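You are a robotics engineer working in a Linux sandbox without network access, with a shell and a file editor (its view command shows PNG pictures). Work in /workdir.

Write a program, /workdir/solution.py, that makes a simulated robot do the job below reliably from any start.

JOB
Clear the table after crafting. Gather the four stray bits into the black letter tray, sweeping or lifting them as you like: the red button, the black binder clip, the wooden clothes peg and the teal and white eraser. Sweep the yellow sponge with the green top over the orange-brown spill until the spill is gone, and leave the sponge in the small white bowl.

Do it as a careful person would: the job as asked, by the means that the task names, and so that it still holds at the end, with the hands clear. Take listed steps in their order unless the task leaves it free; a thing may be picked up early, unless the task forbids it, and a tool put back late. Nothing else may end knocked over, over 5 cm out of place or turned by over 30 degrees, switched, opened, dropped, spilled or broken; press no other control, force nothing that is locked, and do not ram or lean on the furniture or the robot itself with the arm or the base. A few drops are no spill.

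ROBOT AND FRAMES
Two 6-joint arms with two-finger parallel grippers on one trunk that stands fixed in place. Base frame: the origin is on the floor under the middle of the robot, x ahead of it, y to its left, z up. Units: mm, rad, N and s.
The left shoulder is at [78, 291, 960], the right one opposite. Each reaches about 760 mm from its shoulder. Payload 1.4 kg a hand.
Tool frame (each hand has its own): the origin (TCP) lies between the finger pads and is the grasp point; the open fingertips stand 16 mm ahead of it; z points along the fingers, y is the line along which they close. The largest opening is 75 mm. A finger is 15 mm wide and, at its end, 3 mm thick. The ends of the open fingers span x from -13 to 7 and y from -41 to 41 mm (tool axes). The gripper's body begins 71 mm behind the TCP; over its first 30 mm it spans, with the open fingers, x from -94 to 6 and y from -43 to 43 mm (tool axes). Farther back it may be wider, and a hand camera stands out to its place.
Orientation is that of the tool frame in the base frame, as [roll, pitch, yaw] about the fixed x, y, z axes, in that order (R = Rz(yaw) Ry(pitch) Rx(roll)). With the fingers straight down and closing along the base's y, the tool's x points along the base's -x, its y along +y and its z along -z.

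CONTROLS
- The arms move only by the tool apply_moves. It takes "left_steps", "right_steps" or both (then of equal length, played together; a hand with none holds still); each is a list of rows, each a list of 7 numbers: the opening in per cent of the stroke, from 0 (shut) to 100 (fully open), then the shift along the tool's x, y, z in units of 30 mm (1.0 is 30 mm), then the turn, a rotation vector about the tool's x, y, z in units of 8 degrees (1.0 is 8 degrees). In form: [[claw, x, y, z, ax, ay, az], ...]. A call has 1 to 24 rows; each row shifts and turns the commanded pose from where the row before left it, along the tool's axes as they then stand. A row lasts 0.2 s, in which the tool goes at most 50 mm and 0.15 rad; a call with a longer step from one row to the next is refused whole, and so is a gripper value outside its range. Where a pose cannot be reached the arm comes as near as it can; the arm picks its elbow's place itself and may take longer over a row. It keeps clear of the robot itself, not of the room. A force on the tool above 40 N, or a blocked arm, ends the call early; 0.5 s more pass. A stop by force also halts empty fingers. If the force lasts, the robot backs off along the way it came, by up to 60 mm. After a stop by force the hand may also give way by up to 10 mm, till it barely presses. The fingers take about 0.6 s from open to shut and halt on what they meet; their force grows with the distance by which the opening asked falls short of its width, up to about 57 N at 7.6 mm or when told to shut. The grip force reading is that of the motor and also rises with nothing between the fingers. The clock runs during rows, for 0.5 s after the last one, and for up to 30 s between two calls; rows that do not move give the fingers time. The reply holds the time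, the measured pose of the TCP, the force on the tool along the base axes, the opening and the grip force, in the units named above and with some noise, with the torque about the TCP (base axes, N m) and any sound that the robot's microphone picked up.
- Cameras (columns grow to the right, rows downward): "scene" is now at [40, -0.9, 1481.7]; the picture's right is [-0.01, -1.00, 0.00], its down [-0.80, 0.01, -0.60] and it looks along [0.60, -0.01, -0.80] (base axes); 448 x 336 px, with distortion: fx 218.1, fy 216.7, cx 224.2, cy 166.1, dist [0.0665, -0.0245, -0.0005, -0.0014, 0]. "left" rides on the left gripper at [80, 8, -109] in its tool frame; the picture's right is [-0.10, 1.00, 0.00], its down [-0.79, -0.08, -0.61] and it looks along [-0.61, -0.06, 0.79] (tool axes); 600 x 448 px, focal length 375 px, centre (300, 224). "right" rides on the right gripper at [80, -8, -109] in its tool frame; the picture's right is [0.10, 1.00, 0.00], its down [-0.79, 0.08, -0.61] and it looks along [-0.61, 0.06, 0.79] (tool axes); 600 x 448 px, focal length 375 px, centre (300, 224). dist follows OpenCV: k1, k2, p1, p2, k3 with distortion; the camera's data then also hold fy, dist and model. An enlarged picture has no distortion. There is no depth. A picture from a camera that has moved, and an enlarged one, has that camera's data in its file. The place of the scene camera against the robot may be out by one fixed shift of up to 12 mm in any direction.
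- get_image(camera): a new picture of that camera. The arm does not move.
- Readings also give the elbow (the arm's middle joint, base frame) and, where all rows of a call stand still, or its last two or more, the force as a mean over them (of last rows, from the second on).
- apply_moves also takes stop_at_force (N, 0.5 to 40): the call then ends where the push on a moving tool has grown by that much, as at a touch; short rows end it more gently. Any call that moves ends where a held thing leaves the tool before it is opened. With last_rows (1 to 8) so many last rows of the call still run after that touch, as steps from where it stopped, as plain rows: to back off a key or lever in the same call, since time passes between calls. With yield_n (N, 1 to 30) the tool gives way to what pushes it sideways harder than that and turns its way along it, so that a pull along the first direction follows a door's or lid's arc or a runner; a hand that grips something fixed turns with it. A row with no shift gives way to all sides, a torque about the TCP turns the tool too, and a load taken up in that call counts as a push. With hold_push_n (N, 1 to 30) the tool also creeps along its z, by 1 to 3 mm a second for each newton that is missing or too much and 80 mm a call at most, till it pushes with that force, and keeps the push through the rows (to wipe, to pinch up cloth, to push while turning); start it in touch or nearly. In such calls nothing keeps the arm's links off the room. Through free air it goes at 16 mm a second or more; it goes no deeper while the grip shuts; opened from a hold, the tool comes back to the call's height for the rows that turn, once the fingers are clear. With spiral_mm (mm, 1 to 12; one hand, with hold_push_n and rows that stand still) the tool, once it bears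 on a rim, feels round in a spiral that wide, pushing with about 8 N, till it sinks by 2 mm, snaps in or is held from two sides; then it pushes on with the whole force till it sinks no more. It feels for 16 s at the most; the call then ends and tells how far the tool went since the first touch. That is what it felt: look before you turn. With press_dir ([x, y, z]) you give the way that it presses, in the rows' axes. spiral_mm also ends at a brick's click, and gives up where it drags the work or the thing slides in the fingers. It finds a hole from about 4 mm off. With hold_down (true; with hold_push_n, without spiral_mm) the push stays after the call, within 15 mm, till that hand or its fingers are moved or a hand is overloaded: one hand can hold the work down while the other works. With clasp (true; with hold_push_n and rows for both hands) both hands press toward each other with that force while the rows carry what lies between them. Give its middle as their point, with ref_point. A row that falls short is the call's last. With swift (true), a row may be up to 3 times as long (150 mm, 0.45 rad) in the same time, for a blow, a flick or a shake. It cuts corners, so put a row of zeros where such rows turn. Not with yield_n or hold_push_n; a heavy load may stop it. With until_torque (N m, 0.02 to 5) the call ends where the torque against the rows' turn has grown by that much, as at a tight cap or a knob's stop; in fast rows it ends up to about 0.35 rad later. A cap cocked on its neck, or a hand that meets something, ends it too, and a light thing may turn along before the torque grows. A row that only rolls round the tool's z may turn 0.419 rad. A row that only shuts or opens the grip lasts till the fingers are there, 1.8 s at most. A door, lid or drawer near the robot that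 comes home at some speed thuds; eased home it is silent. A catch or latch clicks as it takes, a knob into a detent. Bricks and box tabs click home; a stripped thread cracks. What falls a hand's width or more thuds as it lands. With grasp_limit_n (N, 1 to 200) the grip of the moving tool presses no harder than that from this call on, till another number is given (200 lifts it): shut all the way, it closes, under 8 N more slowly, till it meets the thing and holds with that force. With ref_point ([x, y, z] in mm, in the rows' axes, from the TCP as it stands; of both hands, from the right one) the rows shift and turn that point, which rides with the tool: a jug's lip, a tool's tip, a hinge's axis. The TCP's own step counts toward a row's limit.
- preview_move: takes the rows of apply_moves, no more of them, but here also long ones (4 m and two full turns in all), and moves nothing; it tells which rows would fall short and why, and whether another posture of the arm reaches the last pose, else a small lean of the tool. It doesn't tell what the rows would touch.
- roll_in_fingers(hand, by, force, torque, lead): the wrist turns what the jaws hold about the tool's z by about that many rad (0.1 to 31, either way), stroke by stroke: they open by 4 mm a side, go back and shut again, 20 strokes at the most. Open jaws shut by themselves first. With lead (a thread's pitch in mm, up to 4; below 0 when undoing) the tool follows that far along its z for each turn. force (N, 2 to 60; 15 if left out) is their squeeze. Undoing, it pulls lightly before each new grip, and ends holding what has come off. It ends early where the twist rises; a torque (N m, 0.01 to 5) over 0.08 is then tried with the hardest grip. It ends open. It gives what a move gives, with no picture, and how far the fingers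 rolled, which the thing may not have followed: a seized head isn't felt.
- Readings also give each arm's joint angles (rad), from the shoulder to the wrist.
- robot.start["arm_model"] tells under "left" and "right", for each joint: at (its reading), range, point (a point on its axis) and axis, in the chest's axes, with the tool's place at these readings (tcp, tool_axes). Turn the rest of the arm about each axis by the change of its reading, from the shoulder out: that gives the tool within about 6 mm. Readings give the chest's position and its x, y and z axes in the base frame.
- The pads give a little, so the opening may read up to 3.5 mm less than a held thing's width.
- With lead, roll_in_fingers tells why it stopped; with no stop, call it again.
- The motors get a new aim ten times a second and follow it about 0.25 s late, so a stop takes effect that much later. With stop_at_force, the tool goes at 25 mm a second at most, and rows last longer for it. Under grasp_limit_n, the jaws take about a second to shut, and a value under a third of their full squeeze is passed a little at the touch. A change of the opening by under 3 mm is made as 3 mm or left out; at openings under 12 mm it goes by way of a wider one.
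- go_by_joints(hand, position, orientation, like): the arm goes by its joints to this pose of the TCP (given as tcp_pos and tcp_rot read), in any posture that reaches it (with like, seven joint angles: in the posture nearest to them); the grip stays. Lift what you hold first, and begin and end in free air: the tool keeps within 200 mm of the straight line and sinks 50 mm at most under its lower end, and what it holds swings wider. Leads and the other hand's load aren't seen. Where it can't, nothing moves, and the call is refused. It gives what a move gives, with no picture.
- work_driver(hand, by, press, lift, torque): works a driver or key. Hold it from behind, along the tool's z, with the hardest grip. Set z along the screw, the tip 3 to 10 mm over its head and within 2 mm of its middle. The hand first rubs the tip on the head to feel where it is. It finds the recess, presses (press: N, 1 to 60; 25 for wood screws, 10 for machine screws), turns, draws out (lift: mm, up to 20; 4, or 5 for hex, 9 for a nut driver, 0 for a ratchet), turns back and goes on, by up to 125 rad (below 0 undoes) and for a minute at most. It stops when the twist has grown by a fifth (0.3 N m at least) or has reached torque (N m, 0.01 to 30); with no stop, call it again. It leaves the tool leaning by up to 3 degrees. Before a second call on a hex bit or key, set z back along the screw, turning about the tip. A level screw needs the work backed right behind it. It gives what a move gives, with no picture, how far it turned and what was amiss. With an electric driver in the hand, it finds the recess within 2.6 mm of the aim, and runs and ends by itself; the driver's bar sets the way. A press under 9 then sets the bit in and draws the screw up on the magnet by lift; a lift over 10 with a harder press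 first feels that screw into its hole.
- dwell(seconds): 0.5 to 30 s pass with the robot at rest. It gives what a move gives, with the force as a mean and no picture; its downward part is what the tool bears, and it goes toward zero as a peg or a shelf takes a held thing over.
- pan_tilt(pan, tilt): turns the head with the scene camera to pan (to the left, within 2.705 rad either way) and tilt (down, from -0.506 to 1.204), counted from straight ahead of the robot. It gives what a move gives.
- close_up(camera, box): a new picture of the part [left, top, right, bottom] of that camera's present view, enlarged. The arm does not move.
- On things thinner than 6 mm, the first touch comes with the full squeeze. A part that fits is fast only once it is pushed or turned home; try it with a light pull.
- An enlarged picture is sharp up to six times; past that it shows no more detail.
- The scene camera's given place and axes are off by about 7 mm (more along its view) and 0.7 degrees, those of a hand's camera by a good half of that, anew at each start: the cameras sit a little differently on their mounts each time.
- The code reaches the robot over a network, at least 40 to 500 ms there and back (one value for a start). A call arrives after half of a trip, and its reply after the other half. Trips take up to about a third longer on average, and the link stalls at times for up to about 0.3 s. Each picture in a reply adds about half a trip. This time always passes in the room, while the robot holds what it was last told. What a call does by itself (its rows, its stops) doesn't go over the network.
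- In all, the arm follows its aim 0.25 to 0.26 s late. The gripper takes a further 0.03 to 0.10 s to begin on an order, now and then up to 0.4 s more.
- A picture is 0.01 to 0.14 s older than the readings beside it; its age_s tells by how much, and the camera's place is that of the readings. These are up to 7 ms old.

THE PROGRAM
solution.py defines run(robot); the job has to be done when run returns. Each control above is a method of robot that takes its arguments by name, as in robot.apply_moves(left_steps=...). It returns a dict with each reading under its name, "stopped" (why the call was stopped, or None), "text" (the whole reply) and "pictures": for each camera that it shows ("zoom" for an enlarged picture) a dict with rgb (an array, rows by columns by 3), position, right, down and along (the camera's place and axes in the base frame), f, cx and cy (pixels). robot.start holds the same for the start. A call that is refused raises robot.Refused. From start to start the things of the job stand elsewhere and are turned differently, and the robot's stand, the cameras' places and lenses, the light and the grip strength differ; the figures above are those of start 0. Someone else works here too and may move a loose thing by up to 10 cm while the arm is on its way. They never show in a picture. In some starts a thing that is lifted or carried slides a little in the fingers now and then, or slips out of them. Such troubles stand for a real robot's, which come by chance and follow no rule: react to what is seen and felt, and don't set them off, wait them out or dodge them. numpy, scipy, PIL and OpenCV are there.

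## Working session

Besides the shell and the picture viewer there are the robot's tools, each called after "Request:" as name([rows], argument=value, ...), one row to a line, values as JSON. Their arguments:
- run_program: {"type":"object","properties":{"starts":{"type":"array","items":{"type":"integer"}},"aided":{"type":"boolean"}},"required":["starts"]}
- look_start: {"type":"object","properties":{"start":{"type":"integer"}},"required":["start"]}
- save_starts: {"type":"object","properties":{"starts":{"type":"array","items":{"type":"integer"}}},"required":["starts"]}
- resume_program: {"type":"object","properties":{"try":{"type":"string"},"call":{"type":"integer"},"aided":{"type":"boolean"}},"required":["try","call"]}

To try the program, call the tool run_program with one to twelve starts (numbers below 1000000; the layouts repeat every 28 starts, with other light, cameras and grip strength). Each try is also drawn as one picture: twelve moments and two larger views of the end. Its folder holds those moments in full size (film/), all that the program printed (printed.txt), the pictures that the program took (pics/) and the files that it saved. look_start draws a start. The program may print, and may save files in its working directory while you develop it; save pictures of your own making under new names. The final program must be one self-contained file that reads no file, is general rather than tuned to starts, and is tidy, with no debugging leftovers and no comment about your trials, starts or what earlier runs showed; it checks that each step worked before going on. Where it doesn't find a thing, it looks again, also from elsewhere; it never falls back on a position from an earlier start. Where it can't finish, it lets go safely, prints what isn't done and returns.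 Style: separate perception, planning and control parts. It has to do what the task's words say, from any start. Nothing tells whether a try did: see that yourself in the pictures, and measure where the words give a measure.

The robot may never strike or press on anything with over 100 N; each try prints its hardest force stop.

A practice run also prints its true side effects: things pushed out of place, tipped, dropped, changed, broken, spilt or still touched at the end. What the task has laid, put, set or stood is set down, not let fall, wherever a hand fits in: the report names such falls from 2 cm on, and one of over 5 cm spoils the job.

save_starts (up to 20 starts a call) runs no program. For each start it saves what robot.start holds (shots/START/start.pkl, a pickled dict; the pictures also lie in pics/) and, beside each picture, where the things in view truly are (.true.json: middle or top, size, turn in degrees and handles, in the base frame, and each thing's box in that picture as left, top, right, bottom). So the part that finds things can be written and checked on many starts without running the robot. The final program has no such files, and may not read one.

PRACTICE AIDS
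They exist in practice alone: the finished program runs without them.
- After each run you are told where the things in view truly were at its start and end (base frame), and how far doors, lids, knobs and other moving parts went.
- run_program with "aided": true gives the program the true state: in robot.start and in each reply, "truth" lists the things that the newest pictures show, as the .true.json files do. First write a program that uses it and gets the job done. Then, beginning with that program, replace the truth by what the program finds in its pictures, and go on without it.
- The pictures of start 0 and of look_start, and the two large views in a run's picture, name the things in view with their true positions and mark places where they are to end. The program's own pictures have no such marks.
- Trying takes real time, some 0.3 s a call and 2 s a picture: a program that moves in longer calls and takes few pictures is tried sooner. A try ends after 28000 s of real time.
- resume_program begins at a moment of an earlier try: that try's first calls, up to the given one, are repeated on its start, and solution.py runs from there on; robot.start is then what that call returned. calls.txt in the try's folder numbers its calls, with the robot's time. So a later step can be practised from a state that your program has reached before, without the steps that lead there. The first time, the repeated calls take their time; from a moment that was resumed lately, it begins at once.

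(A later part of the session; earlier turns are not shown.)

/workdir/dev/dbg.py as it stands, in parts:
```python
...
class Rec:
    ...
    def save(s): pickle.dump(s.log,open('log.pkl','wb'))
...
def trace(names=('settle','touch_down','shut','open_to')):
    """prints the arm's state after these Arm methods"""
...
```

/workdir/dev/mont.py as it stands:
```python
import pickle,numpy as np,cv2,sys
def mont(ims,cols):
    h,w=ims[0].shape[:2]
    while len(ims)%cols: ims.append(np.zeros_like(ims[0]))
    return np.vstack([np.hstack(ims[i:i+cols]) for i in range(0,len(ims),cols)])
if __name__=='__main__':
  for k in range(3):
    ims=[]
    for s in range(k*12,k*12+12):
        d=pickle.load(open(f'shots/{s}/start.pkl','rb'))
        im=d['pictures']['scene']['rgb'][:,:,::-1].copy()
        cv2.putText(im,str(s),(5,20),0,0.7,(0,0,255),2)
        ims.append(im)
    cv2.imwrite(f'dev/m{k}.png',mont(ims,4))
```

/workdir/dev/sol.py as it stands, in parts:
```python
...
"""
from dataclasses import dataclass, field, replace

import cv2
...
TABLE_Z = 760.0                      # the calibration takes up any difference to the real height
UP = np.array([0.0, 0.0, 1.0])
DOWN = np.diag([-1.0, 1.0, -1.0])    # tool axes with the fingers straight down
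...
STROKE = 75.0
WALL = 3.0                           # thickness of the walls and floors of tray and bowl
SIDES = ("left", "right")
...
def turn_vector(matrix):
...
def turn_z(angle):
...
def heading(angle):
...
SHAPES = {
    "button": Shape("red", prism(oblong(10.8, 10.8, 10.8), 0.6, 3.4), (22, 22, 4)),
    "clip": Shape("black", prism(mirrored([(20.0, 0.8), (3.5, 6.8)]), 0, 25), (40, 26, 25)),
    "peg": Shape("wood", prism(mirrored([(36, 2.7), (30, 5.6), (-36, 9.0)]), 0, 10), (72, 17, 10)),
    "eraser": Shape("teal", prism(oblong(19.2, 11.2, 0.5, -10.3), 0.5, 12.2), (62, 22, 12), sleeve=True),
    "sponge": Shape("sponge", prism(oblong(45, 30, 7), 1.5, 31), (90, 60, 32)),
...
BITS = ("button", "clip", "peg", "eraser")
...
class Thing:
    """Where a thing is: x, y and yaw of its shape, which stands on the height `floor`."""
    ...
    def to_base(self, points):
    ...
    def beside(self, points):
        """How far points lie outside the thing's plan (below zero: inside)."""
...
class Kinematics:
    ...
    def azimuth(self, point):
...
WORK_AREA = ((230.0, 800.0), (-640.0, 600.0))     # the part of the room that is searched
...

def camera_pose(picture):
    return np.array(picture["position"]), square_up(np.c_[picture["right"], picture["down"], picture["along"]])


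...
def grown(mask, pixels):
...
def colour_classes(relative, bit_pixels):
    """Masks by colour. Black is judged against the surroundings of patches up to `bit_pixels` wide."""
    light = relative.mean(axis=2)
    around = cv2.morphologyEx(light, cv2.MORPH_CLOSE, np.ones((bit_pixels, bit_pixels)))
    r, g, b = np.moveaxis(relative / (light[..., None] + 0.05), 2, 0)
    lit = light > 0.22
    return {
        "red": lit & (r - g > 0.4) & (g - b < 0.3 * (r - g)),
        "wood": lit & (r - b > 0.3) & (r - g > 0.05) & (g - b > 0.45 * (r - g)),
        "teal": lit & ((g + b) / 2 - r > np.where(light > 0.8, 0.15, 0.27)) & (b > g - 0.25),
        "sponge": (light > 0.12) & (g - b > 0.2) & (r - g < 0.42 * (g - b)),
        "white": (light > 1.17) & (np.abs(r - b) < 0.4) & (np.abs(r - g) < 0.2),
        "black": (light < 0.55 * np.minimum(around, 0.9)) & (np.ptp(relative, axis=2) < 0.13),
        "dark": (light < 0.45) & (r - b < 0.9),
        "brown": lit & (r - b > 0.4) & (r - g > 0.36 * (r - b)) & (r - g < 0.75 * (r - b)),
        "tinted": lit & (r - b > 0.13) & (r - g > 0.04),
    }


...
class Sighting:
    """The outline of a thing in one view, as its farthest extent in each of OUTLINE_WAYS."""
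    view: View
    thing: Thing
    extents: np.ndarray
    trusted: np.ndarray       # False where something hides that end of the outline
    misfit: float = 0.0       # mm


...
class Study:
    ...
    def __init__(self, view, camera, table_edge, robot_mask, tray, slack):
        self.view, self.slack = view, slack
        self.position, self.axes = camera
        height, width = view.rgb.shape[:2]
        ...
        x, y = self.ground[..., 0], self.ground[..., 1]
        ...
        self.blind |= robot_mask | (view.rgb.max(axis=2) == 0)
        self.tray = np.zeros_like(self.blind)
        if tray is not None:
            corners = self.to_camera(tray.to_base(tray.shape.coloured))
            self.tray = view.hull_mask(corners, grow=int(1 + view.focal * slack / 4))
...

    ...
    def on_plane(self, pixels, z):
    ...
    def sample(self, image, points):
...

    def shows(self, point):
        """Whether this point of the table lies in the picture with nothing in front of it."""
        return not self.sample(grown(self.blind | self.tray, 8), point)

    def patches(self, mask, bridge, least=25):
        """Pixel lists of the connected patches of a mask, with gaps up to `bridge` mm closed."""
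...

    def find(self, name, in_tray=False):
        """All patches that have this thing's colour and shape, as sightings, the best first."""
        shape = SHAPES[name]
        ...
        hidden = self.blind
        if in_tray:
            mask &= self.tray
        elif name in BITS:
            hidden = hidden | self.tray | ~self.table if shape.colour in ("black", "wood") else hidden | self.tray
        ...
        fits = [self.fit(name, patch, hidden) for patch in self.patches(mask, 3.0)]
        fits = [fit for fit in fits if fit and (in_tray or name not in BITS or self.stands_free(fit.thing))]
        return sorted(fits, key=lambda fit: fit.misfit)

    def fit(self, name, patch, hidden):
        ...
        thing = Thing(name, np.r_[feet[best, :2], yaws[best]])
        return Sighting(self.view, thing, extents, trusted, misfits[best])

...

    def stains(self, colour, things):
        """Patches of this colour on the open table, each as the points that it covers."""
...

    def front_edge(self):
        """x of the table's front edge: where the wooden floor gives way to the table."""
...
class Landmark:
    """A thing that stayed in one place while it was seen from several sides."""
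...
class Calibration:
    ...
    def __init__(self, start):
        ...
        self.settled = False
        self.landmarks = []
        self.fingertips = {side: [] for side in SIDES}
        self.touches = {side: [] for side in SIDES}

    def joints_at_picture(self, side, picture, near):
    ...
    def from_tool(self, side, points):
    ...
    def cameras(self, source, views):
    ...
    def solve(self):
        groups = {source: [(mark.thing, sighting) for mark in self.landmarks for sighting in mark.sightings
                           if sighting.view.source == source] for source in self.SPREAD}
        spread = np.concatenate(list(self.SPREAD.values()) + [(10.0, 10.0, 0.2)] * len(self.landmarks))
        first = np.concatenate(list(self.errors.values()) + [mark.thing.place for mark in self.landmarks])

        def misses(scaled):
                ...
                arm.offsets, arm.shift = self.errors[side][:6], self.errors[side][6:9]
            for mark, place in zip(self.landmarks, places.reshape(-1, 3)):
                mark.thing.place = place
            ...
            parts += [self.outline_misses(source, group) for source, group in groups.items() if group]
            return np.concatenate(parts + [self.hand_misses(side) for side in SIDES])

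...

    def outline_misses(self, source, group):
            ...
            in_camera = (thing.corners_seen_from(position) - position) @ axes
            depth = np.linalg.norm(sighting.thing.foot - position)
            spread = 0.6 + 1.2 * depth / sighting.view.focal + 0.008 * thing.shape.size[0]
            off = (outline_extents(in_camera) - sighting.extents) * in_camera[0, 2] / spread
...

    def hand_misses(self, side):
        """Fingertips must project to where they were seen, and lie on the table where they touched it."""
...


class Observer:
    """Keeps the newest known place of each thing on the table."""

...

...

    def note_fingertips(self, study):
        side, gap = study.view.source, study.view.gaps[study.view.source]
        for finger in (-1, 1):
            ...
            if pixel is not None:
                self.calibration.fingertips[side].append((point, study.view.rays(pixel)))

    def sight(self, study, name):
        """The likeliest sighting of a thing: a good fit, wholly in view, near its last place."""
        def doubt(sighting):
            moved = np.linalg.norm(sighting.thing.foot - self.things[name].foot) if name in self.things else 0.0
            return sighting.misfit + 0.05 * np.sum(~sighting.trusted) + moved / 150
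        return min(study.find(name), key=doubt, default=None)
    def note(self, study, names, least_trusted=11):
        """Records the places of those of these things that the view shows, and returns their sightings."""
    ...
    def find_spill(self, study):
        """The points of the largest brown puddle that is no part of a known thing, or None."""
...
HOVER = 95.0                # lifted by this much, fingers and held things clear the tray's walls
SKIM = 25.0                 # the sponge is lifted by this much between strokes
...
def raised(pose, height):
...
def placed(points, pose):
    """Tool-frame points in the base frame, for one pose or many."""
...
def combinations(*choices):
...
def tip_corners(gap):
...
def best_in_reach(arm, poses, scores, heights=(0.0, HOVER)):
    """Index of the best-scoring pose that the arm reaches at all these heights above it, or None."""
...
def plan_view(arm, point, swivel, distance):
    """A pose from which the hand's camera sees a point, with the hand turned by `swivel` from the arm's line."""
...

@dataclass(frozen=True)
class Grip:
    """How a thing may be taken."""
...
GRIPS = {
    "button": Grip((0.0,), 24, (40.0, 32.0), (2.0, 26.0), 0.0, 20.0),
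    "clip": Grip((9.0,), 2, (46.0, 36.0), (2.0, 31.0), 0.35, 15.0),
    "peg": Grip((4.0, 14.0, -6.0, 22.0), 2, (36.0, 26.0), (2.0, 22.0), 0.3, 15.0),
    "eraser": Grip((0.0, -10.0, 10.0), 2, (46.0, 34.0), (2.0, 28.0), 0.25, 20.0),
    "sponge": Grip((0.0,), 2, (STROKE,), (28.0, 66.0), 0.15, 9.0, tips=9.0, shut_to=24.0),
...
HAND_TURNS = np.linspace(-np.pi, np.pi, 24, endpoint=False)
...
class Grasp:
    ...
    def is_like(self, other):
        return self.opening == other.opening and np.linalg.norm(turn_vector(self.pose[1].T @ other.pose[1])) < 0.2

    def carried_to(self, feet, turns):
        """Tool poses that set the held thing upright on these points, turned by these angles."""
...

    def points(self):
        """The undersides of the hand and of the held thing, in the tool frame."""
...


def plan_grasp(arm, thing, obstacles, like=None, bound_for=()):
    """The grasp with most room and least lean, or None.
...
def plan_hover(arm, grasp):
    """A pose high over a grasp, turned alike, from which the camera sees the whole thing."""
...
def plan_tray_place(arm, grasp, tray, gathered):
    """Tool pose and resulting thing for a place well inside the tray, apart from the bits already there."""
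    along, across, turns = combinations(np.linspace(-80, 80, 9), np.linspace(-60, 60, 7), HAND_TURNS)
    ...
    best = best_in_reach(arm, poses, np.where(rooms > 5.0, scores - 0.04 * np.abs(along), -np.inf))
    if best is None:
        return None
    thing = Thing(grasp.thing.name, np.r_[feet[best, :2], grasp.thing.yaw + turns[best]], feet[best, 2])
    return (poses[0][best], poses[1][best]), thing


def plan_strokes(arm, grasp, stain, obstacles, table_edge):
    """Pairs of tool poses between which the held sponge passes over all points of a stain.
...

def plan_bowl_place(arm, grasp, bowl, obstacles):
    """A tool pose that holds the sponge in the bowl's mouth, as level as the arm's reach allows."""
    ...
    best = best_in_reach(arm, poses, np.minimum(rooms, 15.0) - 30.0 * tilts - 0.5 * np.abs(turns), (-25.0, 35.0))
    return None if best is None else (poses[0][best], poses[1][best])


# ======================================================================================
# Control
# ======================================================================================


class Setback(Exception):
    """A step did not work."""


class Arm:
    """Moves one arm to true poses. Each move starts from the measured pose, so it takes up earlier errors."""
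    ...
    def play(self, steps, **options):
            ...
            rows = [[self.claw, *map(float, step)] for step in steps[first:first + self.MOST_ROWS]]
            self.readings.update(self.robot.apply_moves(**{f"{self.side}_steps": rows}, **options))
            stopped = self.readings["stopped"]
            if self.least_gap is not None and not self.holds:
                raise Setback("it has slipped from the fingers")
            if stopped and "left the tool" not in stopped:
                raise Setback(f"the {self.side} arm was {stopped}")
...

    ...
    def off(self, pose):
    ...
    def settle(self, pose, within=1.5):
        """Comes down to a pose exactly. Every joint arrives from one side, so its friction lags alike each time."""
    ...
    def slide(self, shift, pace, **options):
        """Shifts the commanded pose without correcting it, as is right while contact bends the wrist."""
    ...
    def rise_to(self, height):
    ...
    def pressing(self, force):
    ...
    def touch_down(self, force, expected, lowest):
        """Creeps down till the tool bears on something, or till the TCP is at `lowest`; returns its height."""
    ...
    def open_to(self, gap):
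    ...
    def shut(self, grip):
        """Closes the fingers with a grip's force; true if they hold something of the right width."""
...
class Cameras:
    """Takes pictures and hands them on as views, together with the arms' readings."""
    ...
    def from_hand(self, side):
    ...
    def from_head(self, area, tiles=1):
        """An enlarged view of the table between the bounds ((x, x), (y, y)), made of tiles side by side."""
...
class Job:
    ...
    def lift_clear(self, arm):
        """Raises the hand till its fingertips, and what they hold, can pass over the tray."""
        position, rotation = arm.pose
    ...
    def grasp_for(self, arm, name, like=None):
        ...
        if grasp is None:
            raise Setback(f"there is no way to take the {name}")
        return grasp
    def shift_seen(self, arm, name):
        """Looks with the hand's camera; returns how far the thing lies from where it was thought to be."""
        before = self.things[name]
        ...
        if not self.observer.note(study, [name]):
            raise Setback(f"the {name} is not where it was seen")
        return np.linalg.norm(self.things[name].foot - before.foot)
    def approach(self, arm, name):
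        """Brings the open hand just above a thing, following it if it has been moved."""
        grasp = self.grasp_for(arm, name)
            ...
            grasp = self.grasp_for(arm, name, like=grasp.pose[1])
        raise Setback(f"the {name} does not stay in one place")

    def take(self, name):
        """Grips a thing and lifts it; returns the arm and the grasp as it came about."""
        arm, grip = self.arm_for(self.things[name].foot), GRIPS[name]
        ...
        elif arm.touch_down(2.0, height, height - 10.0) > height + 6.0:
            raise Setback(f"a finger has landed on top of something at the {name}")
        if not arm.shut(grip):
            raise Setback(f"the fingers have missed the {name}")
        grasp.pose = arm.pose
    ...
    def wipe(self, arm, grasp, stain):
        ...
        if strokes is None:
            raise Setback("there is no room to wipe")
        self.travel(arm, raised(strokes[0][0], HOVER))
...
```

```bash
cd /workdir/dev; cat > p5_job.py <<'EOF'


# ======================================================================================
# Job
# ======================================================================================


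class Job:
    TRIES = 5
    LANDMARKS = ("button", "peg", "eraser", "sponge", "bowl")
    CALIBRATION_VIEWS = ((1.2, 300.0), (-1.2, 300.0), (0.0, 240.0), (1.2, 240.0), (-1.2, 240.0), (0.0, 330.0))

    def __init__(self, robot):
        readings = dict(robot.start)
        self.observer = Observer(robot.start)
        self.calibration, self.things = self.observer.calibration, self.observer.things
        self.arms = {side: Arm(robot, readings, side, self.calibration.arms[side]) for side in SIDES}
        self.cameras = Cameras(robot, readings, self.arms, self.calibration)
        self.gathered = {}          # the bits that are in the tray
        self.spill = None           # the points that the spill covered at first
        self.stain = None           # those that are still to be wiped
        self.stowed = False
        self.grasp = None           # of the thing that was taken last

    def do(self):
        """Works through the task; returns the parts that are not done."""
        self.park_both()
        for arm in self.arms.values():
            self.persist(self.calibrate, arm)
        self.calibration.settled = True
        self.survey()
        for _ in range(2):
            self.gather_bits()
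            if not (self.wiped and self.stowed):
                self.persist(self.use_sponge)
            if not self.undone():
                break
        return self.undone()

    @property
    def wiped(self):
        return self.spill is not None and len(self.stain) == 0

    def undone(self):
        parts = {f"the {name} is not in the tray": name in self.gathered for name in BITS}
        parts.update({"the spill is not gone": self.wiped, "the sponge is not in the bowl": self.stowed})
        return [part for part, done in parts.items() if not done]

    def persist(self, step, *arguments):
        return any(self.attempt(step, *arguments) for _ in range(self.TRIES))

    def attempt(self, step, *arguments):
        """Tries a step once. After a setback it frees the hands and looks at the table afresh."""
        try:
            step(*arguments)
            return True
        except Setback as setback:
            print(f"Setback: {setback}.")
        for arm in self.arms.values():
            for remedy in (self.put_back, self.let_go):
                with suppress(Setback):
                    remedy(arm)
        self.park_both()
        self.survey()
        return False

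    # ---- moving about ----

    def arm_for(self, point):
        return self.arms["left" if point[1] > 0.0 else "right"]

    def lift_clear(self, arm):
        """Raises the hand till its fingertips, and what they hold, can pass over the tray."""
        lowest = placed(tip_corners(arm.gap), arm.pose)[:, 2].min()
        arm.rise_to(arm.pose[0][2] + TABLE_Z + HOVER - lowest)

    def travel(self, arm, pose):
        self.lift_clear(arm)
        arm.go(pose)

    def park(self, arm):
        outward = 1.0 if arm.side == "left" else -1.0
        pose = np.array([200.0, outward * 570.0, TABLE_Z + 210.0]), turn_z(outward * 0.5) @ DOWN
        if arm.off(pose) > 25.0:
            self.travel(arm, pose)

    def park_both(self):
        for arm in self.arms.values():
            with suppress(Setback):
                self.park(arm)

    def put_back(self, arm):
        if arm.holds:
            self.travel(arm, raised(self.grasp.pose, HOVER))
            height = self.grasp.pose[0][2]
            arm.touch_down(2.0, height, height - 10.0)

    def let_go(self, arm):
        if arm.gap < STROKE - 2.0:
            arm.open_to(max(self.grasp.opening, arm.gap + 10.0))
            self.lift_clear(arm)
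            arm.open_to(STROKE)

    # ---- looking ----

    def survey(self):
        """Looks over the whole table from the head and brings all that is known up to date."""
        view = self.cameras.from_head(WORK_AREA, tiles=3)
        self.observer.note_table(view)
        study = self.observer.study(view)
        for name in BITS:
            if study.in_tray(name):
                self.gathered.setdefault(name, None)
                self.things.pop(name, None)
        names = [name for name in SHAPES if name != "tray" and not study.in_tray(name)]
        sightings = self.observer.note(study, names)
        for name in names:
            if name in sightings:
                self.gathered.pop(name, None)
            else:
                self.things.pop(name, None)
        if self.spill is None:
            self.spill = self.stain = self.observer.find_spill(study)
        return sightings

    def look_at(self, arm, point, swivel=0.0, distance=260.0):
        """A study of a point through the hand's camera, or None if the arm cannot look there."""
        pose = plan_view(arm.kinematics, point, swivel, distance)
        if pose is None:
            return None
        self.travel(arm, pose)
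        return self.observer.study(self.cameras.from_hand(arm.side))

    def locate(self, name):
        """Where a thing is. If the head does not see it, the hands' cameras search the table."""
        if name in self.things:
            return self.things[name]
        for arm in self.arms.values():
            for point, swivel in search_points(arm.side):
                study = self.look_at(arm, point, swivel, 320.0)
                if study and self.observer.note(study, [name]):
                    return self.things[name]
            self.park(arm)
        raise Setback(f"the {name} is nowhere to be seen")

    def calibrate(self, arm):
        """Shows the things on the arm's side to its camera from many sides, and fits the arm's errors."""
        before = self.survey()
        marks = {name: Landmark(replace(sighting.thing), [sighting]) for name, sighting in before.items()
                 if name in self.LANDMARKS and self.arm_for(sighting.thing.foot) is arm}
        if not marks:
            raise Setback(f"there is nothing for the {arm.side} hand to take its bearings from")
        self.calibration.start_over(arm.side, list(marks.values()))
        for mark, (swivel, distance) in zip(cycle(marks.values()), self.CALIBRATION_VIEWS):
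            study = self.look_at(arm, mark.thing.foot, swivel, distance)
            if study:
                self.observer.note_bearings(study, marks)
        self.park(arm)
        after = self.survey()
        for name in marks:
            if name not in after or after[name].shift_from(before[name]) > 3.0:
                raise Setback(f"the {name} has been moved")

    # ---- taking things ----

    def obstacles(self, name):
        return [thing for other, thing in self.things.items() if other != name]

    def grasp_for(self, name, like=None):
        thing = self.things[name]
        arm = self.arm_for(thing.foot).kinematics
        goals = sponge_goals(arm, self.stain, self.things.get("bowl")) if name == "sponge" else ()
        return plan_grasp(arm, thing, self.obstacles(name), like, goals)

    def shift_seen(self, arm, name):
        """Looks with the hand's camera; returns how far the thing lies from where it was thought to be."""
        before = self.things[name]
        study = self.observer.study(self.cameras.from_hand(arm.side))
        self.observer.note(study, [other for other in self.things if other not in (name, "tray")], least_trusted=22)
        if not self.observer.note(study, [name]):
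            raise Setback(f"the {name} is not where it was seen")
        return np.linalg.norm(self.things[name].foot - before.foot)

    def approach(self, arm, name):
        """Brings the open hand just above a thing, following it if it has been moved."""
        grasp, looked_from = self.grasp_for(name), None
        for _ in range(6):
            if grasp is None:
                raise Setback(f"there is no way to take the {name}")
            if looked_from is not None and grasp.is_like(looked_from):
                if arm.pose[0][2] > grasp.pose[0][2] + 0.7 * HOVER:
                    arm.go(raised(grasp.pose, HOVER))
                arm.settle(raised(grasp.pose, grasp.thing.shape.size[2] - GRIPS[name].tips + 10.0))
                if self.shift_seen(arm, name) < 3.0:
                    return grasp
            else:
                self.travel(arm, plan_hover(arm.kinematics, grasp))
                arm.open_to(grasp.opening)
                self.shift_seen(arm, name)
            grasp, looked_from = self.grasp_for(name, like=grasp.pose[1]), grasp
        raise Setback(f"the {name} does not stay in one place")

    def take(self, name):
        """Grips a thing and lifts it; returns the arm and the grasp as it came about."""
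        arm, grip = self.arm_for(self.locate(name).foot), GRIPS[name]
        self.grasp = grasp = self.approach(arm, name)
        height = grasp.pose[0][2]
        if grip.tips:
            arm.go(grasp.pose, pace=10.0, within=4.0)
        elif arm.touch_down(2.0, height, height - 10.0) > height + 6.0:
            raise Setback(f"a finger has landed on top of something at the {name}")
        if not arm.shut(grip):
            raise Setback(f"the fingers have missed the {name}")
        grasp.pose = arm.pose
        self.lift_clear(arm)
        return arm, grasp

    def hover_over(self, arm, name, plan):
        """Carries the held thing over the tray or the bowl, planning anew if that has been moved."""
        for _ in range(3):
            target, pose = self.things[name], plan()
            if pose is None:
                raise Setback(f"the {name} is out of reach")
            self.travel(arm, raised(pose, TABLE_Z + HOVER - placed(tip_corners(arm.gap), pose)[:, 2].min()))
            sighting = self.observer.sight(self.observer.study(self.cameras.from_head(around(target, 110.0))), name)
            if sighting is None or np.linalg.norm(sighting.thing.foot - target.foot) < 12.0:
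                return pose
            self.things[name] = sighting.thing
        raise Setback(f"the {name} does not stay in one place")

    # ---- the bits ----

    def gather_bits(self):
        """Gathers the bits, those with most room around them first, till the head sees none left."""
        tries = dict.fromkeys(BITS, 0)

        def effort(name):
            grasp = self.grasp_for(name) if name in self.things else None
            return tries[name], -min(grasp.room, 8.0) if grasp else np.inf

        while left := [name for name in BITS if name not in self.gathered and tries[name] < self.TRIES]:
            name = min(left, key=effort)
            tries[name] += 1
            if self.attempt(self.gather, name) and len(left) == 1:
                self.park_both()
                self.survey()

    def gather(self, name):
        self.locate("tray")
        arm, grasp = self.take(name)
        others = [thing for thing in self.gathered.values() if thing]
        pose = self.hover_over(arm, "tray", lambda: plan_tray_place(arm.kinematics, grasp, self.things["tray"], others))
        height = pose[0][2]
        if arm.touch_down(2.0, height, height - 12.0) > height + 15.0:
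            raise Setback("something is in the way above the tray's floor")
        self.gathered[name] = grasp.thing_at(pose)
        del self.things[name]
        arm.open_to(grasp.opening)
        self.lift_clear(arm)

    # ---- the sponge ----

    def use_sponge(self):
        self.locate("bowl")
        arm, grasp = self.take("sponge")
        for _ in range(4):
            if self.spill is None or self.wiped:
                break
            self.wipe(arm, grasp)
            self.check_spill(arm, grasp)
        self.put_in_bowl(arm, grasp)

    def wipe(self, arm, grasp):
        strokes = plan_strokes(arm.kinematics, grasp, self.stain, self.obstacles("sponge"), self.observer.table_edge)
        if strokes is None:
            raise Setback("there is no room to wipe")
        self.travel(arm, raised(strokes[0][0], HOVER))
        for start, end in strokes * 2:
            arm.go(raised(start, SKIM), pace=25.0, within=6.0)
            arm.touch_down(1.0, start[0][2], start[0][2] - 6.0)
            arm.slide(end[0] - start[0], 10.0, **arm.pressing(1.0))
            arm.rise_to(end[0][2] + SKIM)
        arm.go(raised(start, SKIM), pace=25.0)

    def check_spill(self, arm, grasp):
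        """Holds the sponge aside and sees from the head what is left of the spill."""
        for pose in plan_asides(arm.kinematics, grasp, self.spill):
            self.travel(arm, pose)
            stain = self.observer.study(self.cameras.from_head(bounds(self.spill, 70.0))).remains(self.spill)
            if stain is not None:
                self.stain = stain
                return
        raise Setback("the spill's place cannot be seen")

    def put_in_bowl(self, arm, grasp):
        others = [thing for name, thing in self.things.items() if name not in ("sponge", "bowl")]
        pose = self.hover_over(arm, "bowl", lambda: plan_bowl_place(arm.kinematics, grasp, self.things["bowl"], others))
        arm.settle(raised(pose, 8.0))
        arm.touch_down(4.0, pose[0][2] - 10.0, pose[0][2] - 20.0)
        arm.open_to(66.0)
        self.lift_clear(arm)
        self.stowed = True


def run(robot):
    for part in Job(robot).do():
        print(f"Not done: {part}.")
EOF
python - <<'EOF'
s=open('p1_base.py').read()
s=s.replace("from dataclasses import dataclass, field, replace\n","from contextlib import suppress\nfrom dataclasses import dataclass, replace\nfrom itertools import cycle\n")
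open('p1_base.py','w').write(s)

s=open('p2_see.py').read()
s=s.replace('''    misfit: float = 0.0       # mm
''','''    misfit: float             # mm
    depth: float

    def shift_from(self, other):
        """About how far the outline has moved since another sighting from the same camera pose."""
        shifts = np.abs(self.extents - other.extents)[self.trusted & other.trusted]
        return np.percentile(shifts, 70) * self.depth if len(shifts) else np.inf
''')
s=s.replace("Sighting(self.view, thing, extents, trusted, misfits[best])","Sighting(self.view, thing, extents, trusted, misfits[best], depth)")
s=s.replace('''        self.tray = np.zeros_like(self.blind)
        if tray is not None:
''','''        self.tray = self.tray_floor = np.zeros_like(self.blind)
        if tray is not None:
            self.tray_floor = tray.beside(self.ground) < -2 * WALL
''')
s=s.replace('''    def find(self, name, in_tray=False):''','''    def find(self, name):''')
s=s.replace('''        if in_tray:
            mask &= self.tray
        elif name in BITS:''','''        if name in BITS:''')
s=s.replace("(in_tray or name not in BITS or","(name not in BITS or")
s=s.replace('''    def stains(self, colour, things):''','''    def in_tray(self, name):
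        """Whether a patch of a bit's colour, and of about its size, lies on the tray's floor."""
        shape = SHAPES[name]
        if name not in BITS or shape.colour == "black":
            return False
        mask = self.classes[shape.colour] & self.tray_floor & ~self.blind
        for patch in self.patches(mask, 3.0):
            (_, sides, _) = cv2.minAreaRect(self.on_plane(patch, TABLE_Z)[:, :2].astype(np.float32))
            if 0.4 < max(sides) / shape.size[0] < 1.3 and min(sides) > 5.0:
                return True
        return False

    def remains(self, spill):
        """The points in and around a spill's place that are still tinted, or None if it is not in view."""
        low, high = spill.min(axis=0) - 30.0, spill.max(axis=0) + 30.0
        grid = np.stack(np.broadcast_arrays(np.arange(low[0], high[0], 2.0)[:, None],
                                            np.arange(low[1], high[1], 2.0), TABLE_Z), axis=-1)
        covered = grown(self.blind | self.tray | ~self.table, 3)
        if self.sample(covered, spill).mean() > 0.01:
            return None
        colours = self.sample(self.relative, grid)
        seen = (~self.sample(covered, grid) & (colours.mean(axis=2) > 0.45)).astype(np.float32)
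        tints = (colours[..., 0] - colours[..., 2]) / colours.mean(axis=2)
        tints = cv2.GaussianBlur(tints * seen, (0, 0), 1.5) / (cv2.GaussianBlur(seen, (0, 0), 1.5) + 1e-6)
        tinted = (seen > 0) & (tints > np.percentile(tints[seen > 0], 40) + 0.035)
        return grid[cv2.morphologyEx(tinted.astype(np.uint8), cv2.MORPH_OPEN, np.ones((3, 3))) > 0]

    def stains(self, colour, things):''')
s=s.replace('''        "tinted": lit & (r - b > 0.13) & (r - g > 0.04),
''','')
s=s.replace('''    def shows(self, point):
        """Whether this point of the table lies in the picture with nothing in front of it."""
        return not self.sample(grown(self.blind | self.tray, 8), point)

''','')
s=s.replace('''        self.landmarks = []
        self.fingertips = {side: [] for side in SIDES}
        self.touches = {side: [] for side in SIDES}
''','''        self.landmarks = {side: [] for side in SIDES}
        self.fingertips = {side: [] for side in SIDES}

    def start_over(self, side, landmarks):
        """Forgets what was learnt about one arm."""
        self.landmarks[side], self.fingertips[side] = landmarks, []
        self.errors[side] = np.zeros(len(self.ARM_SPREAD))
        self.arms[side].offsets, self.arms[side].shift = np.zeros(6), np.zeros(3)
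''')
s=s.replace('''        groups = {source: [(mark.thing, sighting) for mark in self.landmarks for''','''        marks = self.landmarks["left"] + self.landmarks["right"]
        groups = {source: [(mark.thing, sighting) for mark in marks for''')
s=s.replace("* len(self.landmarks))","* len(marks))").replace("for mark in self.landmarks])","for mark in marks])").replace("zip(self.landmarks, places","zip(marks, places")
a=s.index('    def hand_misses'); b=s.index('class Observer')
s=s[:a]+'''    def fingertip_misses(self, side):
        """Fingertips must project to where they were seen."""
        points, rays = (np.array(part) for part in zip(*self.fingertips[side]))
        in_camera = self.from_tool(side, points)
        return np.arcsinh((in_camera - rays * in_camera[:, 2:])[:, :2].ravel() / 0.5)


'''+s[b:]
s=s.replace("[self.hand_misses(side) for side in SIDES]","[self.fingertip_misses(side) for side in SIDES if self.fingertips[side]]")
s=s.replace('''            depth = np.linalg.norm(sighting.thing.foot - position)
            spread = 0.6 + 1.2 * depth / sighting.view.focal''','''            spread = 0.6 + 1.2 * sighting.depth / sighting.view.focal''')
s=s.replace('''    def note_fingertips(self, study):
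        side, gap''','''    def note_table(self, view):
        """Records the table's front edge and the tray, which all further study of a view builds on."""
        self.table_edge = WORK_AREA[0][0]
        self.table_edge = self.study(view).front_edge()
        self.note(self.study(view), ["tray"])

    def note_bearings(self, study, landmarks):
        """Refines the calibration by a hand camera's view of its own fingertips and of landmarks."""
        side, gap''')
s=s.replace('''                self.calibration.fingertips[side].append((point, study.view.rays(pixel)))
''','''                self.calibration.fingertips[side].append((point, study.view.rays(pixel)))
        for name, landmark in landmarks.items():
            sighting = self.sight(study, name)
            if sighting and sighting.trusted.sum() >= 18:
                landmark.sightings.append(sighting)
        self.calibration.solve()
''')
s=s.replace('''def camera_pose(picture):''','''def bounds(points, margin):
    return tuple((points[:, k].min() - margin, points[:, k].max() + margin) for k in (0, 1))


def around(thing, margin):
    return bounds(thing.to_base(thing.shape.body), margin)


def camera_pose(picture):''')
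open('p2_see.py','w').write(s)

s=open('p3_plan.py').read()
s=s.replace('''@dataclass(frozen=True)
class Grip:''','''def search_points(side):
    """Points of the table, each with a swivel of the hand, that together show one half of it."""
    outward = 1.0 if side == "left" else -1.0
    return [(np.array([x, outward * y, TABLE_Z]), outward * swivel)
            for x, y, swivel in ((400, 170, 0.0), (580, 170, 0.0), (700, 60, 0.0), (640, 380, 0.0), (420, 420, 0.0))]


@dataclass(frozen=True)
class Grip:''')
s=s.replace('''        return self.opening == other.opening and np.linalg.norm(turn_vector(self.pose[1].T @ other.pose[1])) < 0.2
''','''        return (self.opening == other.opening and np.linalg.norm(self.pose[0] - other.pose[0]) < 14.0
                and np.linalg.norm(turn_vector(self.pose[1].T @ other.pose[1])) < 0.2)
''')
s=s.replace('''    def points(self):''','''    def thing_at(self, pose):
        """The held thing, with the tool at this pose."""
        rotation = pose[1] @ self.pose[1].T
        foot = pose[0] + rotation @ (self.thing.foot - self.pose[0])
        return replace(self.thing, place=np.r_[foot[:2], self.thing.yaw + turn_vector(rotation)[2]], floor=foot[2])

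    def points(self):''')
s=s.replace('''"""Tool pose and resulting thing for a place well inside the tray, apart from the bits already there."""''','''"""A tool pose that sets the held bit well inside the tray, apart from the bits already there."""''')
s=s.replace('''    if best is None:
        return None
    thing = Thing(grasp.thing.name, np.r_[feet[best, :2], grasp.thing.yaw + turns[best]], feet[best, 2])
    return (poses[0][best], poses[1][best]), thing
''','''    return None if best is None else (poses[0][best], poses[1][best])


def sponge_goals(arm, stain, bowl):
    """The farthest points that the sponge has to be brought to."""
    goals = [] if bowl is None else [bowl.foot + UP * 80.0]
    if stain is not None and len(stain):
        middle = stain.mean(axis=0)
        goals.append(middle + 45.0 * heading(arm.azimuth(middle)) + UP * SKIM)
    return goals
''')
s=s.replace('''def plan_bowl_place(''','''def plan_asides(arm, grasp, spill):
    """Tool poses that hold the sponge over the table, out of the head's line of sight to the spill."""
    middle = spill.mean(axis=0)
    for outward in np.sign(middle[1]) * np.array([210.0, 280.0]):
        ahead, turns = combinations(np.array([0.0, -40.0, -80.0]), HAND_TURNS)
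        poses = grasp.carried_to(middle + np.c_[ahead, np.full((len(ahead), 2), (outward, HOVER))], turns)
        best = best_in_reach(arm, poses, 0.05 * ahead - np.abs(turns), heights=(0.0,))
        if best is not None:
            yield poses[0][best], poses[1][best]


def plan_bowl_place(''')
open('p3_plan.py','w').write(s)

s=open('p4_move.py').read()
s=s.replace('''            self.readings.update(self.robot.apply_moves(**{f"{self.side}_steps": rows}, **options))
''','''            try:
                self.readings.update(self.robot.apply_moves(**{f"{self.side}_steps": rows}, **options))
            except self.robot.Refused as refusal:
                raise Setback(f"a move was refused ({refusal})") from refusal
''')
open('p4_move.py','w').write(s)
EOF
sh build.sh; python -m pyflakes sol.py 2>&1 | head; cat > ../solution.py <<'EOF'
import sys; sys.path.insert(0,'/workdir/dev')
from dbg import *
def run(robot):
    rec=Rec(robot); trace(('settle','touch_down','shut','open_to'))
    try: go(rec)
    finally: rec.save()
def go(robot):
    job=Job(robot); job.park_both(); job.persist(job.calibrate,job.arms['right']); job.calibration.settled=True; job.survey()
    job.attempt(job.use_sponge); print(job.undone()); arm=job.arms['right']
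    robot.get_image(camera='right'); job.park(arm); bowl=job.things['bowl']
    job.cameras.from_head(around(bowl,60))
    job.look_at(arm,bowl.foot,0,300)
EOF
```

```text
python3.13: No module named pyflakes
```

Request:
run_program(starts=[4,13], aided=true)

```text
start 4: the program ran to its end; ended at 191 s after 119 calls; force stops 0; side effects: none; picture: runs/015_start4/film.png
truly, at the start (base frame, mm): button middle [498.0, 246.0, 762.0], turned 41.0 degrees; letter tray middle [520.0, 30.0, 792.0], turned -92.0 degrees; clothes peg middle [646.0, 210.0, 765.0], turned -32.0 degrees; eraser middle [547.0, 307.0, 766.0], turned -97.0 degrees; sponge middle [440.0, -371.0, 776.0]; small bowl middle [597.0, -365.0, 783.0], turned -173.0 degrees
truly, at the end (base frame, mm): letter tray middle [520.0, 30.0, 792.0], turned -92.0 degrees; clothes peg middle [646.0, 210.0, 765.0], turned -32.0 degrees; eraser middle [547.0, 307.0, 766.0], turned -97.0 degrees; sponge middle [602.0, -372.0, 809.0]; small bowl middle [597.0, -365.0, 783.0], turned -172.0 degrees; glue gun switch middle [735.0, -390.0, 792.0], slid to 0.0 (shut 0.0, open 8.0); loaded glue stick middle [735.0, -423.0, 776.0], slid to 0.0 (shut 0.0, open 50.0); hot glue gun middle [770.0, -355.0, 775.0], turned -90.0 degrees; glue gun trigger middle [770.0, -358.0, 775.0], slid to -0.0 (shut 0.0, open 12.0); silicone glue mat middle [775.0, -370.0, 761.0], turned -88.0 degrees; small leaf transfer middle [832.0, -144.0, 760.0], its own corners [[796.0, -139.0, 760.0], [819.0, -155.0, 760.0], [846.0, -154.0, 760.0], [868.0, -136.0, 760.0]], 100% lying open; small leaf backing paper middle [832.0, -144.0, 760.0], its own corners [[796.0, -139.0, 760.0], [819.0, -155.0, 760.0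], [846.0, -154.0, 760.0], [868.0, -136.0, 760.0]], 100% lying open; large leaf transfer middle [886.0, -165.0, 760.0], its own corners [[869.0, -140.0, 760.0], [854.0, -165.0, 760.0], [901.0, -192.0, 760.0], [920.0, -167.0, 760.0]], 100% lying open; large leaf backing paper middle [886.0, -165.0, 760.0], its own corners [[869.0, -140.0, 760.0], [854.0, -165.0, 760.0], [901.0, -192.0, 760.0], [920.0, -167.0, 760.0]], 100% lying open; wooden star middle [937.0, -316.0, 762.0], turned -98.0 degrees; wooden heart middle [922.0, -251.0, 762.0], turned -70.0 degrees
truly, parts that move: glue gun switch slides from 0 (shut) to 8 (open) mm: 0 at the start, 0 to 0 on the way, 0 at the end; loaded glue stick slides from 0 (shut) to 50 (open) mm: 0 at the start, 0 to 0 on the way, 0 at the end; glue gun trigger slides from 0 (shut) to 12 (open) mm: -0 at the start, -0 to -0 on the way, -0 at the end; clothes peg jaw turns from 0 (shut) to 22 (open) degrees: -0 at the start, -0 to -0 on the way, -0 at the end
  open_to t=53.7 tipz 108.3  F [0.4, -0.8, 2.6] gap 75.0 grip 0.0 
  settle t=61.1 tipz 43.2 err(tool) [-0.8 -0.1 -0.9] rot [-0.1 -0.2 -0. ] F [0.0, -1.8, 1.4] gap 75.0 grip 0.0 
  shut t=67.6 tipz 7.5  F [-2.6, 0.2, 1.7] gap 42.6 grip 5.4 
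  touch_down t=89.5 tipz 10.9  F [-0.8, -0.5, 3.4] gap 35.2 grip 6.9 
  touch_down t=107.7 tipz 9.8  F [-1.1, -1.2, 3.7] gap 35.2 grip 6.4 
  touch_down t=126.1 tipz 9.9  F [-0.6, -0.8, 3.3] gap 35.2 grip 6.8 
  touch_down t=144.5 tipz 9.2  F [-1.0, -0.9, 3.2] gap 35.2 grip 6.9 
  settle t=169.3 tipz 61.9 err(tool) [-0.7  0.9 -0.1] rot [ 0.2  0.1 -0.2] F [-1.1, -0.8, 1.3] gap 35.0 grip 6.3 
  touch_down t=178.4 tipz 32.7  F [-3.4, -0.3, 4.3] gap 35.2 grip 7.3 
  open_to t=179.5 tipz 20.9  F [0.8, -0.3, 1.3] gap 66.2 grip 0.1 
['the button is not in the tray', 'the clip is not in the tray', 'the peg is not in the tray', 'the eraser is not in the tray']

start 13: the program ran to its end; ended at 198 s after 118 calls; force stops 0; side effects: sponge is still touched; picture: runs/015_start13/film.png
truly, at the start (base frame, mm): letter tray middle [542.0, 3.0, 792.0], turned 102.0 degrees; binder clip middle [476.0, 233.0, 772.0], turned -140.0 degrees; clothes peg middle [606.0, 333.0, 765.0], turned -15.0 degrees; eraser middle [460.0, 304.0, 766.0], turned -131.0 degrees; sponge middle [532.0, -455.0, 776.0]; small bowl middle [649.0, -230.0, 783.0], turned -94.0 degrees; binder clip jaw middle [478.0, 221.0, 772.0], turned to -0.0 degrees (shut 0.0, open 40.0)
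truly, at the end (base frame, mm): letter tray middle [542.0, 3.0, 792.0], turned 102.0 degrees; binder clip middle [476.0, 233.0, 772.0], turned -140.0 degrees; clothes peg middle [606.0, 333.0, 765.0], turned -15.0 degrees; eraser middle [460.0, 304.0, 766.0], turned -131.0 degrees; sponge middle [573.0, -240.0, 915.0]; small bowl middle [645.0, -232.0, 783.0], turned -91.0 degrees; glue gun switch middle [735.0, -440.0, 792.0], slid to 0.0 (shut 0.0, open 8.0); hot glue gun middle [770.0, -405.0, 775.0], turned -90.0 degrees; glue gun trigger middle [770.0, -408.0, 775.0], slid to -0.0 (shut 0.0, open 12.0); silicone glue mat middle [775.0, -420.0, 761.0], turned -88.0 degrees; large leaf backing paper middle [886.0, -215.0, 760.0], its own corners [[869.0, -190.0, 760.0], [854.0, -215.0, 760.0], [901.0, -242.0, 760.0], [920.0, -217.0, 760.0]], 100% lying open; wooden heart middle [922.0, -301.0, 762.0], turned -70.0 degrees; framed sign middle [850.0, 0.0, 767.0], turned -90.0 degrees; burnisher middle [819.0, 78.0, 772.0], turned -140.0 degrees
truly, parts that move: binder clip jaw turns from 0 (shut) to 40 (open) degrees: -0 at the start, -0 to -0 on the way, -0 at the end; glue gun switch slides from 0 (shut) to 8 (open) mm: 0 at the start, 0 to 0 on the way, 0 at the end; loaded glue stick slides from 0 (shut) to 50 (open) mm: 0 at the start, 0 to 0 on the way, 0 at the end; glue gun trigger slides from 0 (shut) to 12 (open) mm: -0 at the start, -0 to -0 on the way, -0 at the end
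  open_to t=53.5 tipz 108.1  F [-4.5, -1.1, 0.0] gap 75.0 grip 0.0 
  settle t=64.2 tipz 43.3 err(tool) [-0.9 -0.1 -1. ] rot [-0.1  0.1  0. ] F [-5.3, -0.2, 0.4] gap 75.0 grip 0.1 
  shut t=70.4 tipz 7.6  F [0.2, -0.2, 2.8] gap 44.4 grip 5.7 
  touch_down t=94.6 tipz 6.5  F [-1.3, -0.6, 3.2] gap 38.5 grip 6.4 
  touch_down t=111.7 tipz 5.4  F [0.2, 0.2, 4.5] gap 38.5 grip 6.6 
  touch_down t=128.9 tipz 5.5  F [-0.3, 0.5, 3.7] gap 38.5 grip 6.2 
  touch_down t=147.4 tipz 4.3  F [-1.2, -0.2, 3.9] gap 38.5 grip 6.9 
  settle t=175.6 tipz 61.0 err(tool) [-0.  -0.6  0.7] rot [ 0.3 -0.2  0. ] F [0.1, 0.1, 2.4] gap 38.3 grip 6.0 
  touch_down t=184.2 tipz 33.5  F [-2.1, -0.7, 4.4] gap 38.5 grip 5.8 
  open_to t=185.3 tipz 20.1  F [-4.1, -1.4, 1.9] gap 66.4 grip 0.1 
['the button is not in the tray', 'the clip is not in the tray', 'the eraser is not in the tray']
```

```bash
cd /workdir/dev; python pics.py ../runs/015_start13 4 450 -8: ; cp v.png v2.png; python pics.py ../runs/015_start4 4 450 -8:; python - <<'EOF'
import cv2,numpy as np,pickle
cv2.imwrite('v.png',np.vstack([cv2.imread('v.png'),cv2.imread('v2.png')]))
L=pickle.load(open('../runs/014_start4/log.pkl','rb')); last=None
for i,e in enumerate(L):
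    r=e[2]
    if 'clock' in r: c=r['clock']; p=r['right_tcp_pos']
    for t in r.get('truth') or []:
        if t['name']=='small bowl' and t['centre']!=last: last=t['centre']; print(i,e[0],c,p,last,t['yaw'])
for i,e in enumerate(L):
    r=e[2]
    if 'clock' in r and 22<i<42: print(i,r['clock'],r['right_tcp_pos'],r['right_contact_force'])
EOF
```

```text
0 start 0.0 [261.4, -82.2, 1016.3] [597.0, -365.0, 783.0] -173.0
34 apply_moves 73.2 [447.9, -362.5, 869.8] [593.0, -440.0, 783.0] -174.0
23 45.7 [199.1, -568.5, 970.7] [-1.5, 2.9, -1.1]
24 49.8 [416.6, -411.5, 931.5] [-3.9, 1.1, -1.8]
26 56.4 [547.0, -340.5, 933.9] [-3.0, 0.4, -0.2]
27 57.7 [550.4, -339.2, 932.8] [0.2, -0.7, 0.0]
29 61.6 [430.1, -364.2, 875.7] [0.3, -0.6, 1.0]
31 66.2 [567.9, -365.8, 896.8] [-7.7, -0.3, -0.9]
32 67.0 [570.0, -365.9, 890.4] [3.9, 0.3, 1.9]
34 73.2 [447.9, -362.5, 869.8] [6.2, -1.9, -0.5]
35 74.6 [442.0, -360.3, 869.9] [5.4, -1.2, 0.0]
36 75.5 [440.4, -363.3, 882.2] [4.6, -0.7, 0.2]
38 79.9 [515.4, -355.3, 953.5] [-5.4, 0.4, -2.2]
40 84.0 [213.6, -571.6, 976.7] [0.8, 2.0, -0.3]
```

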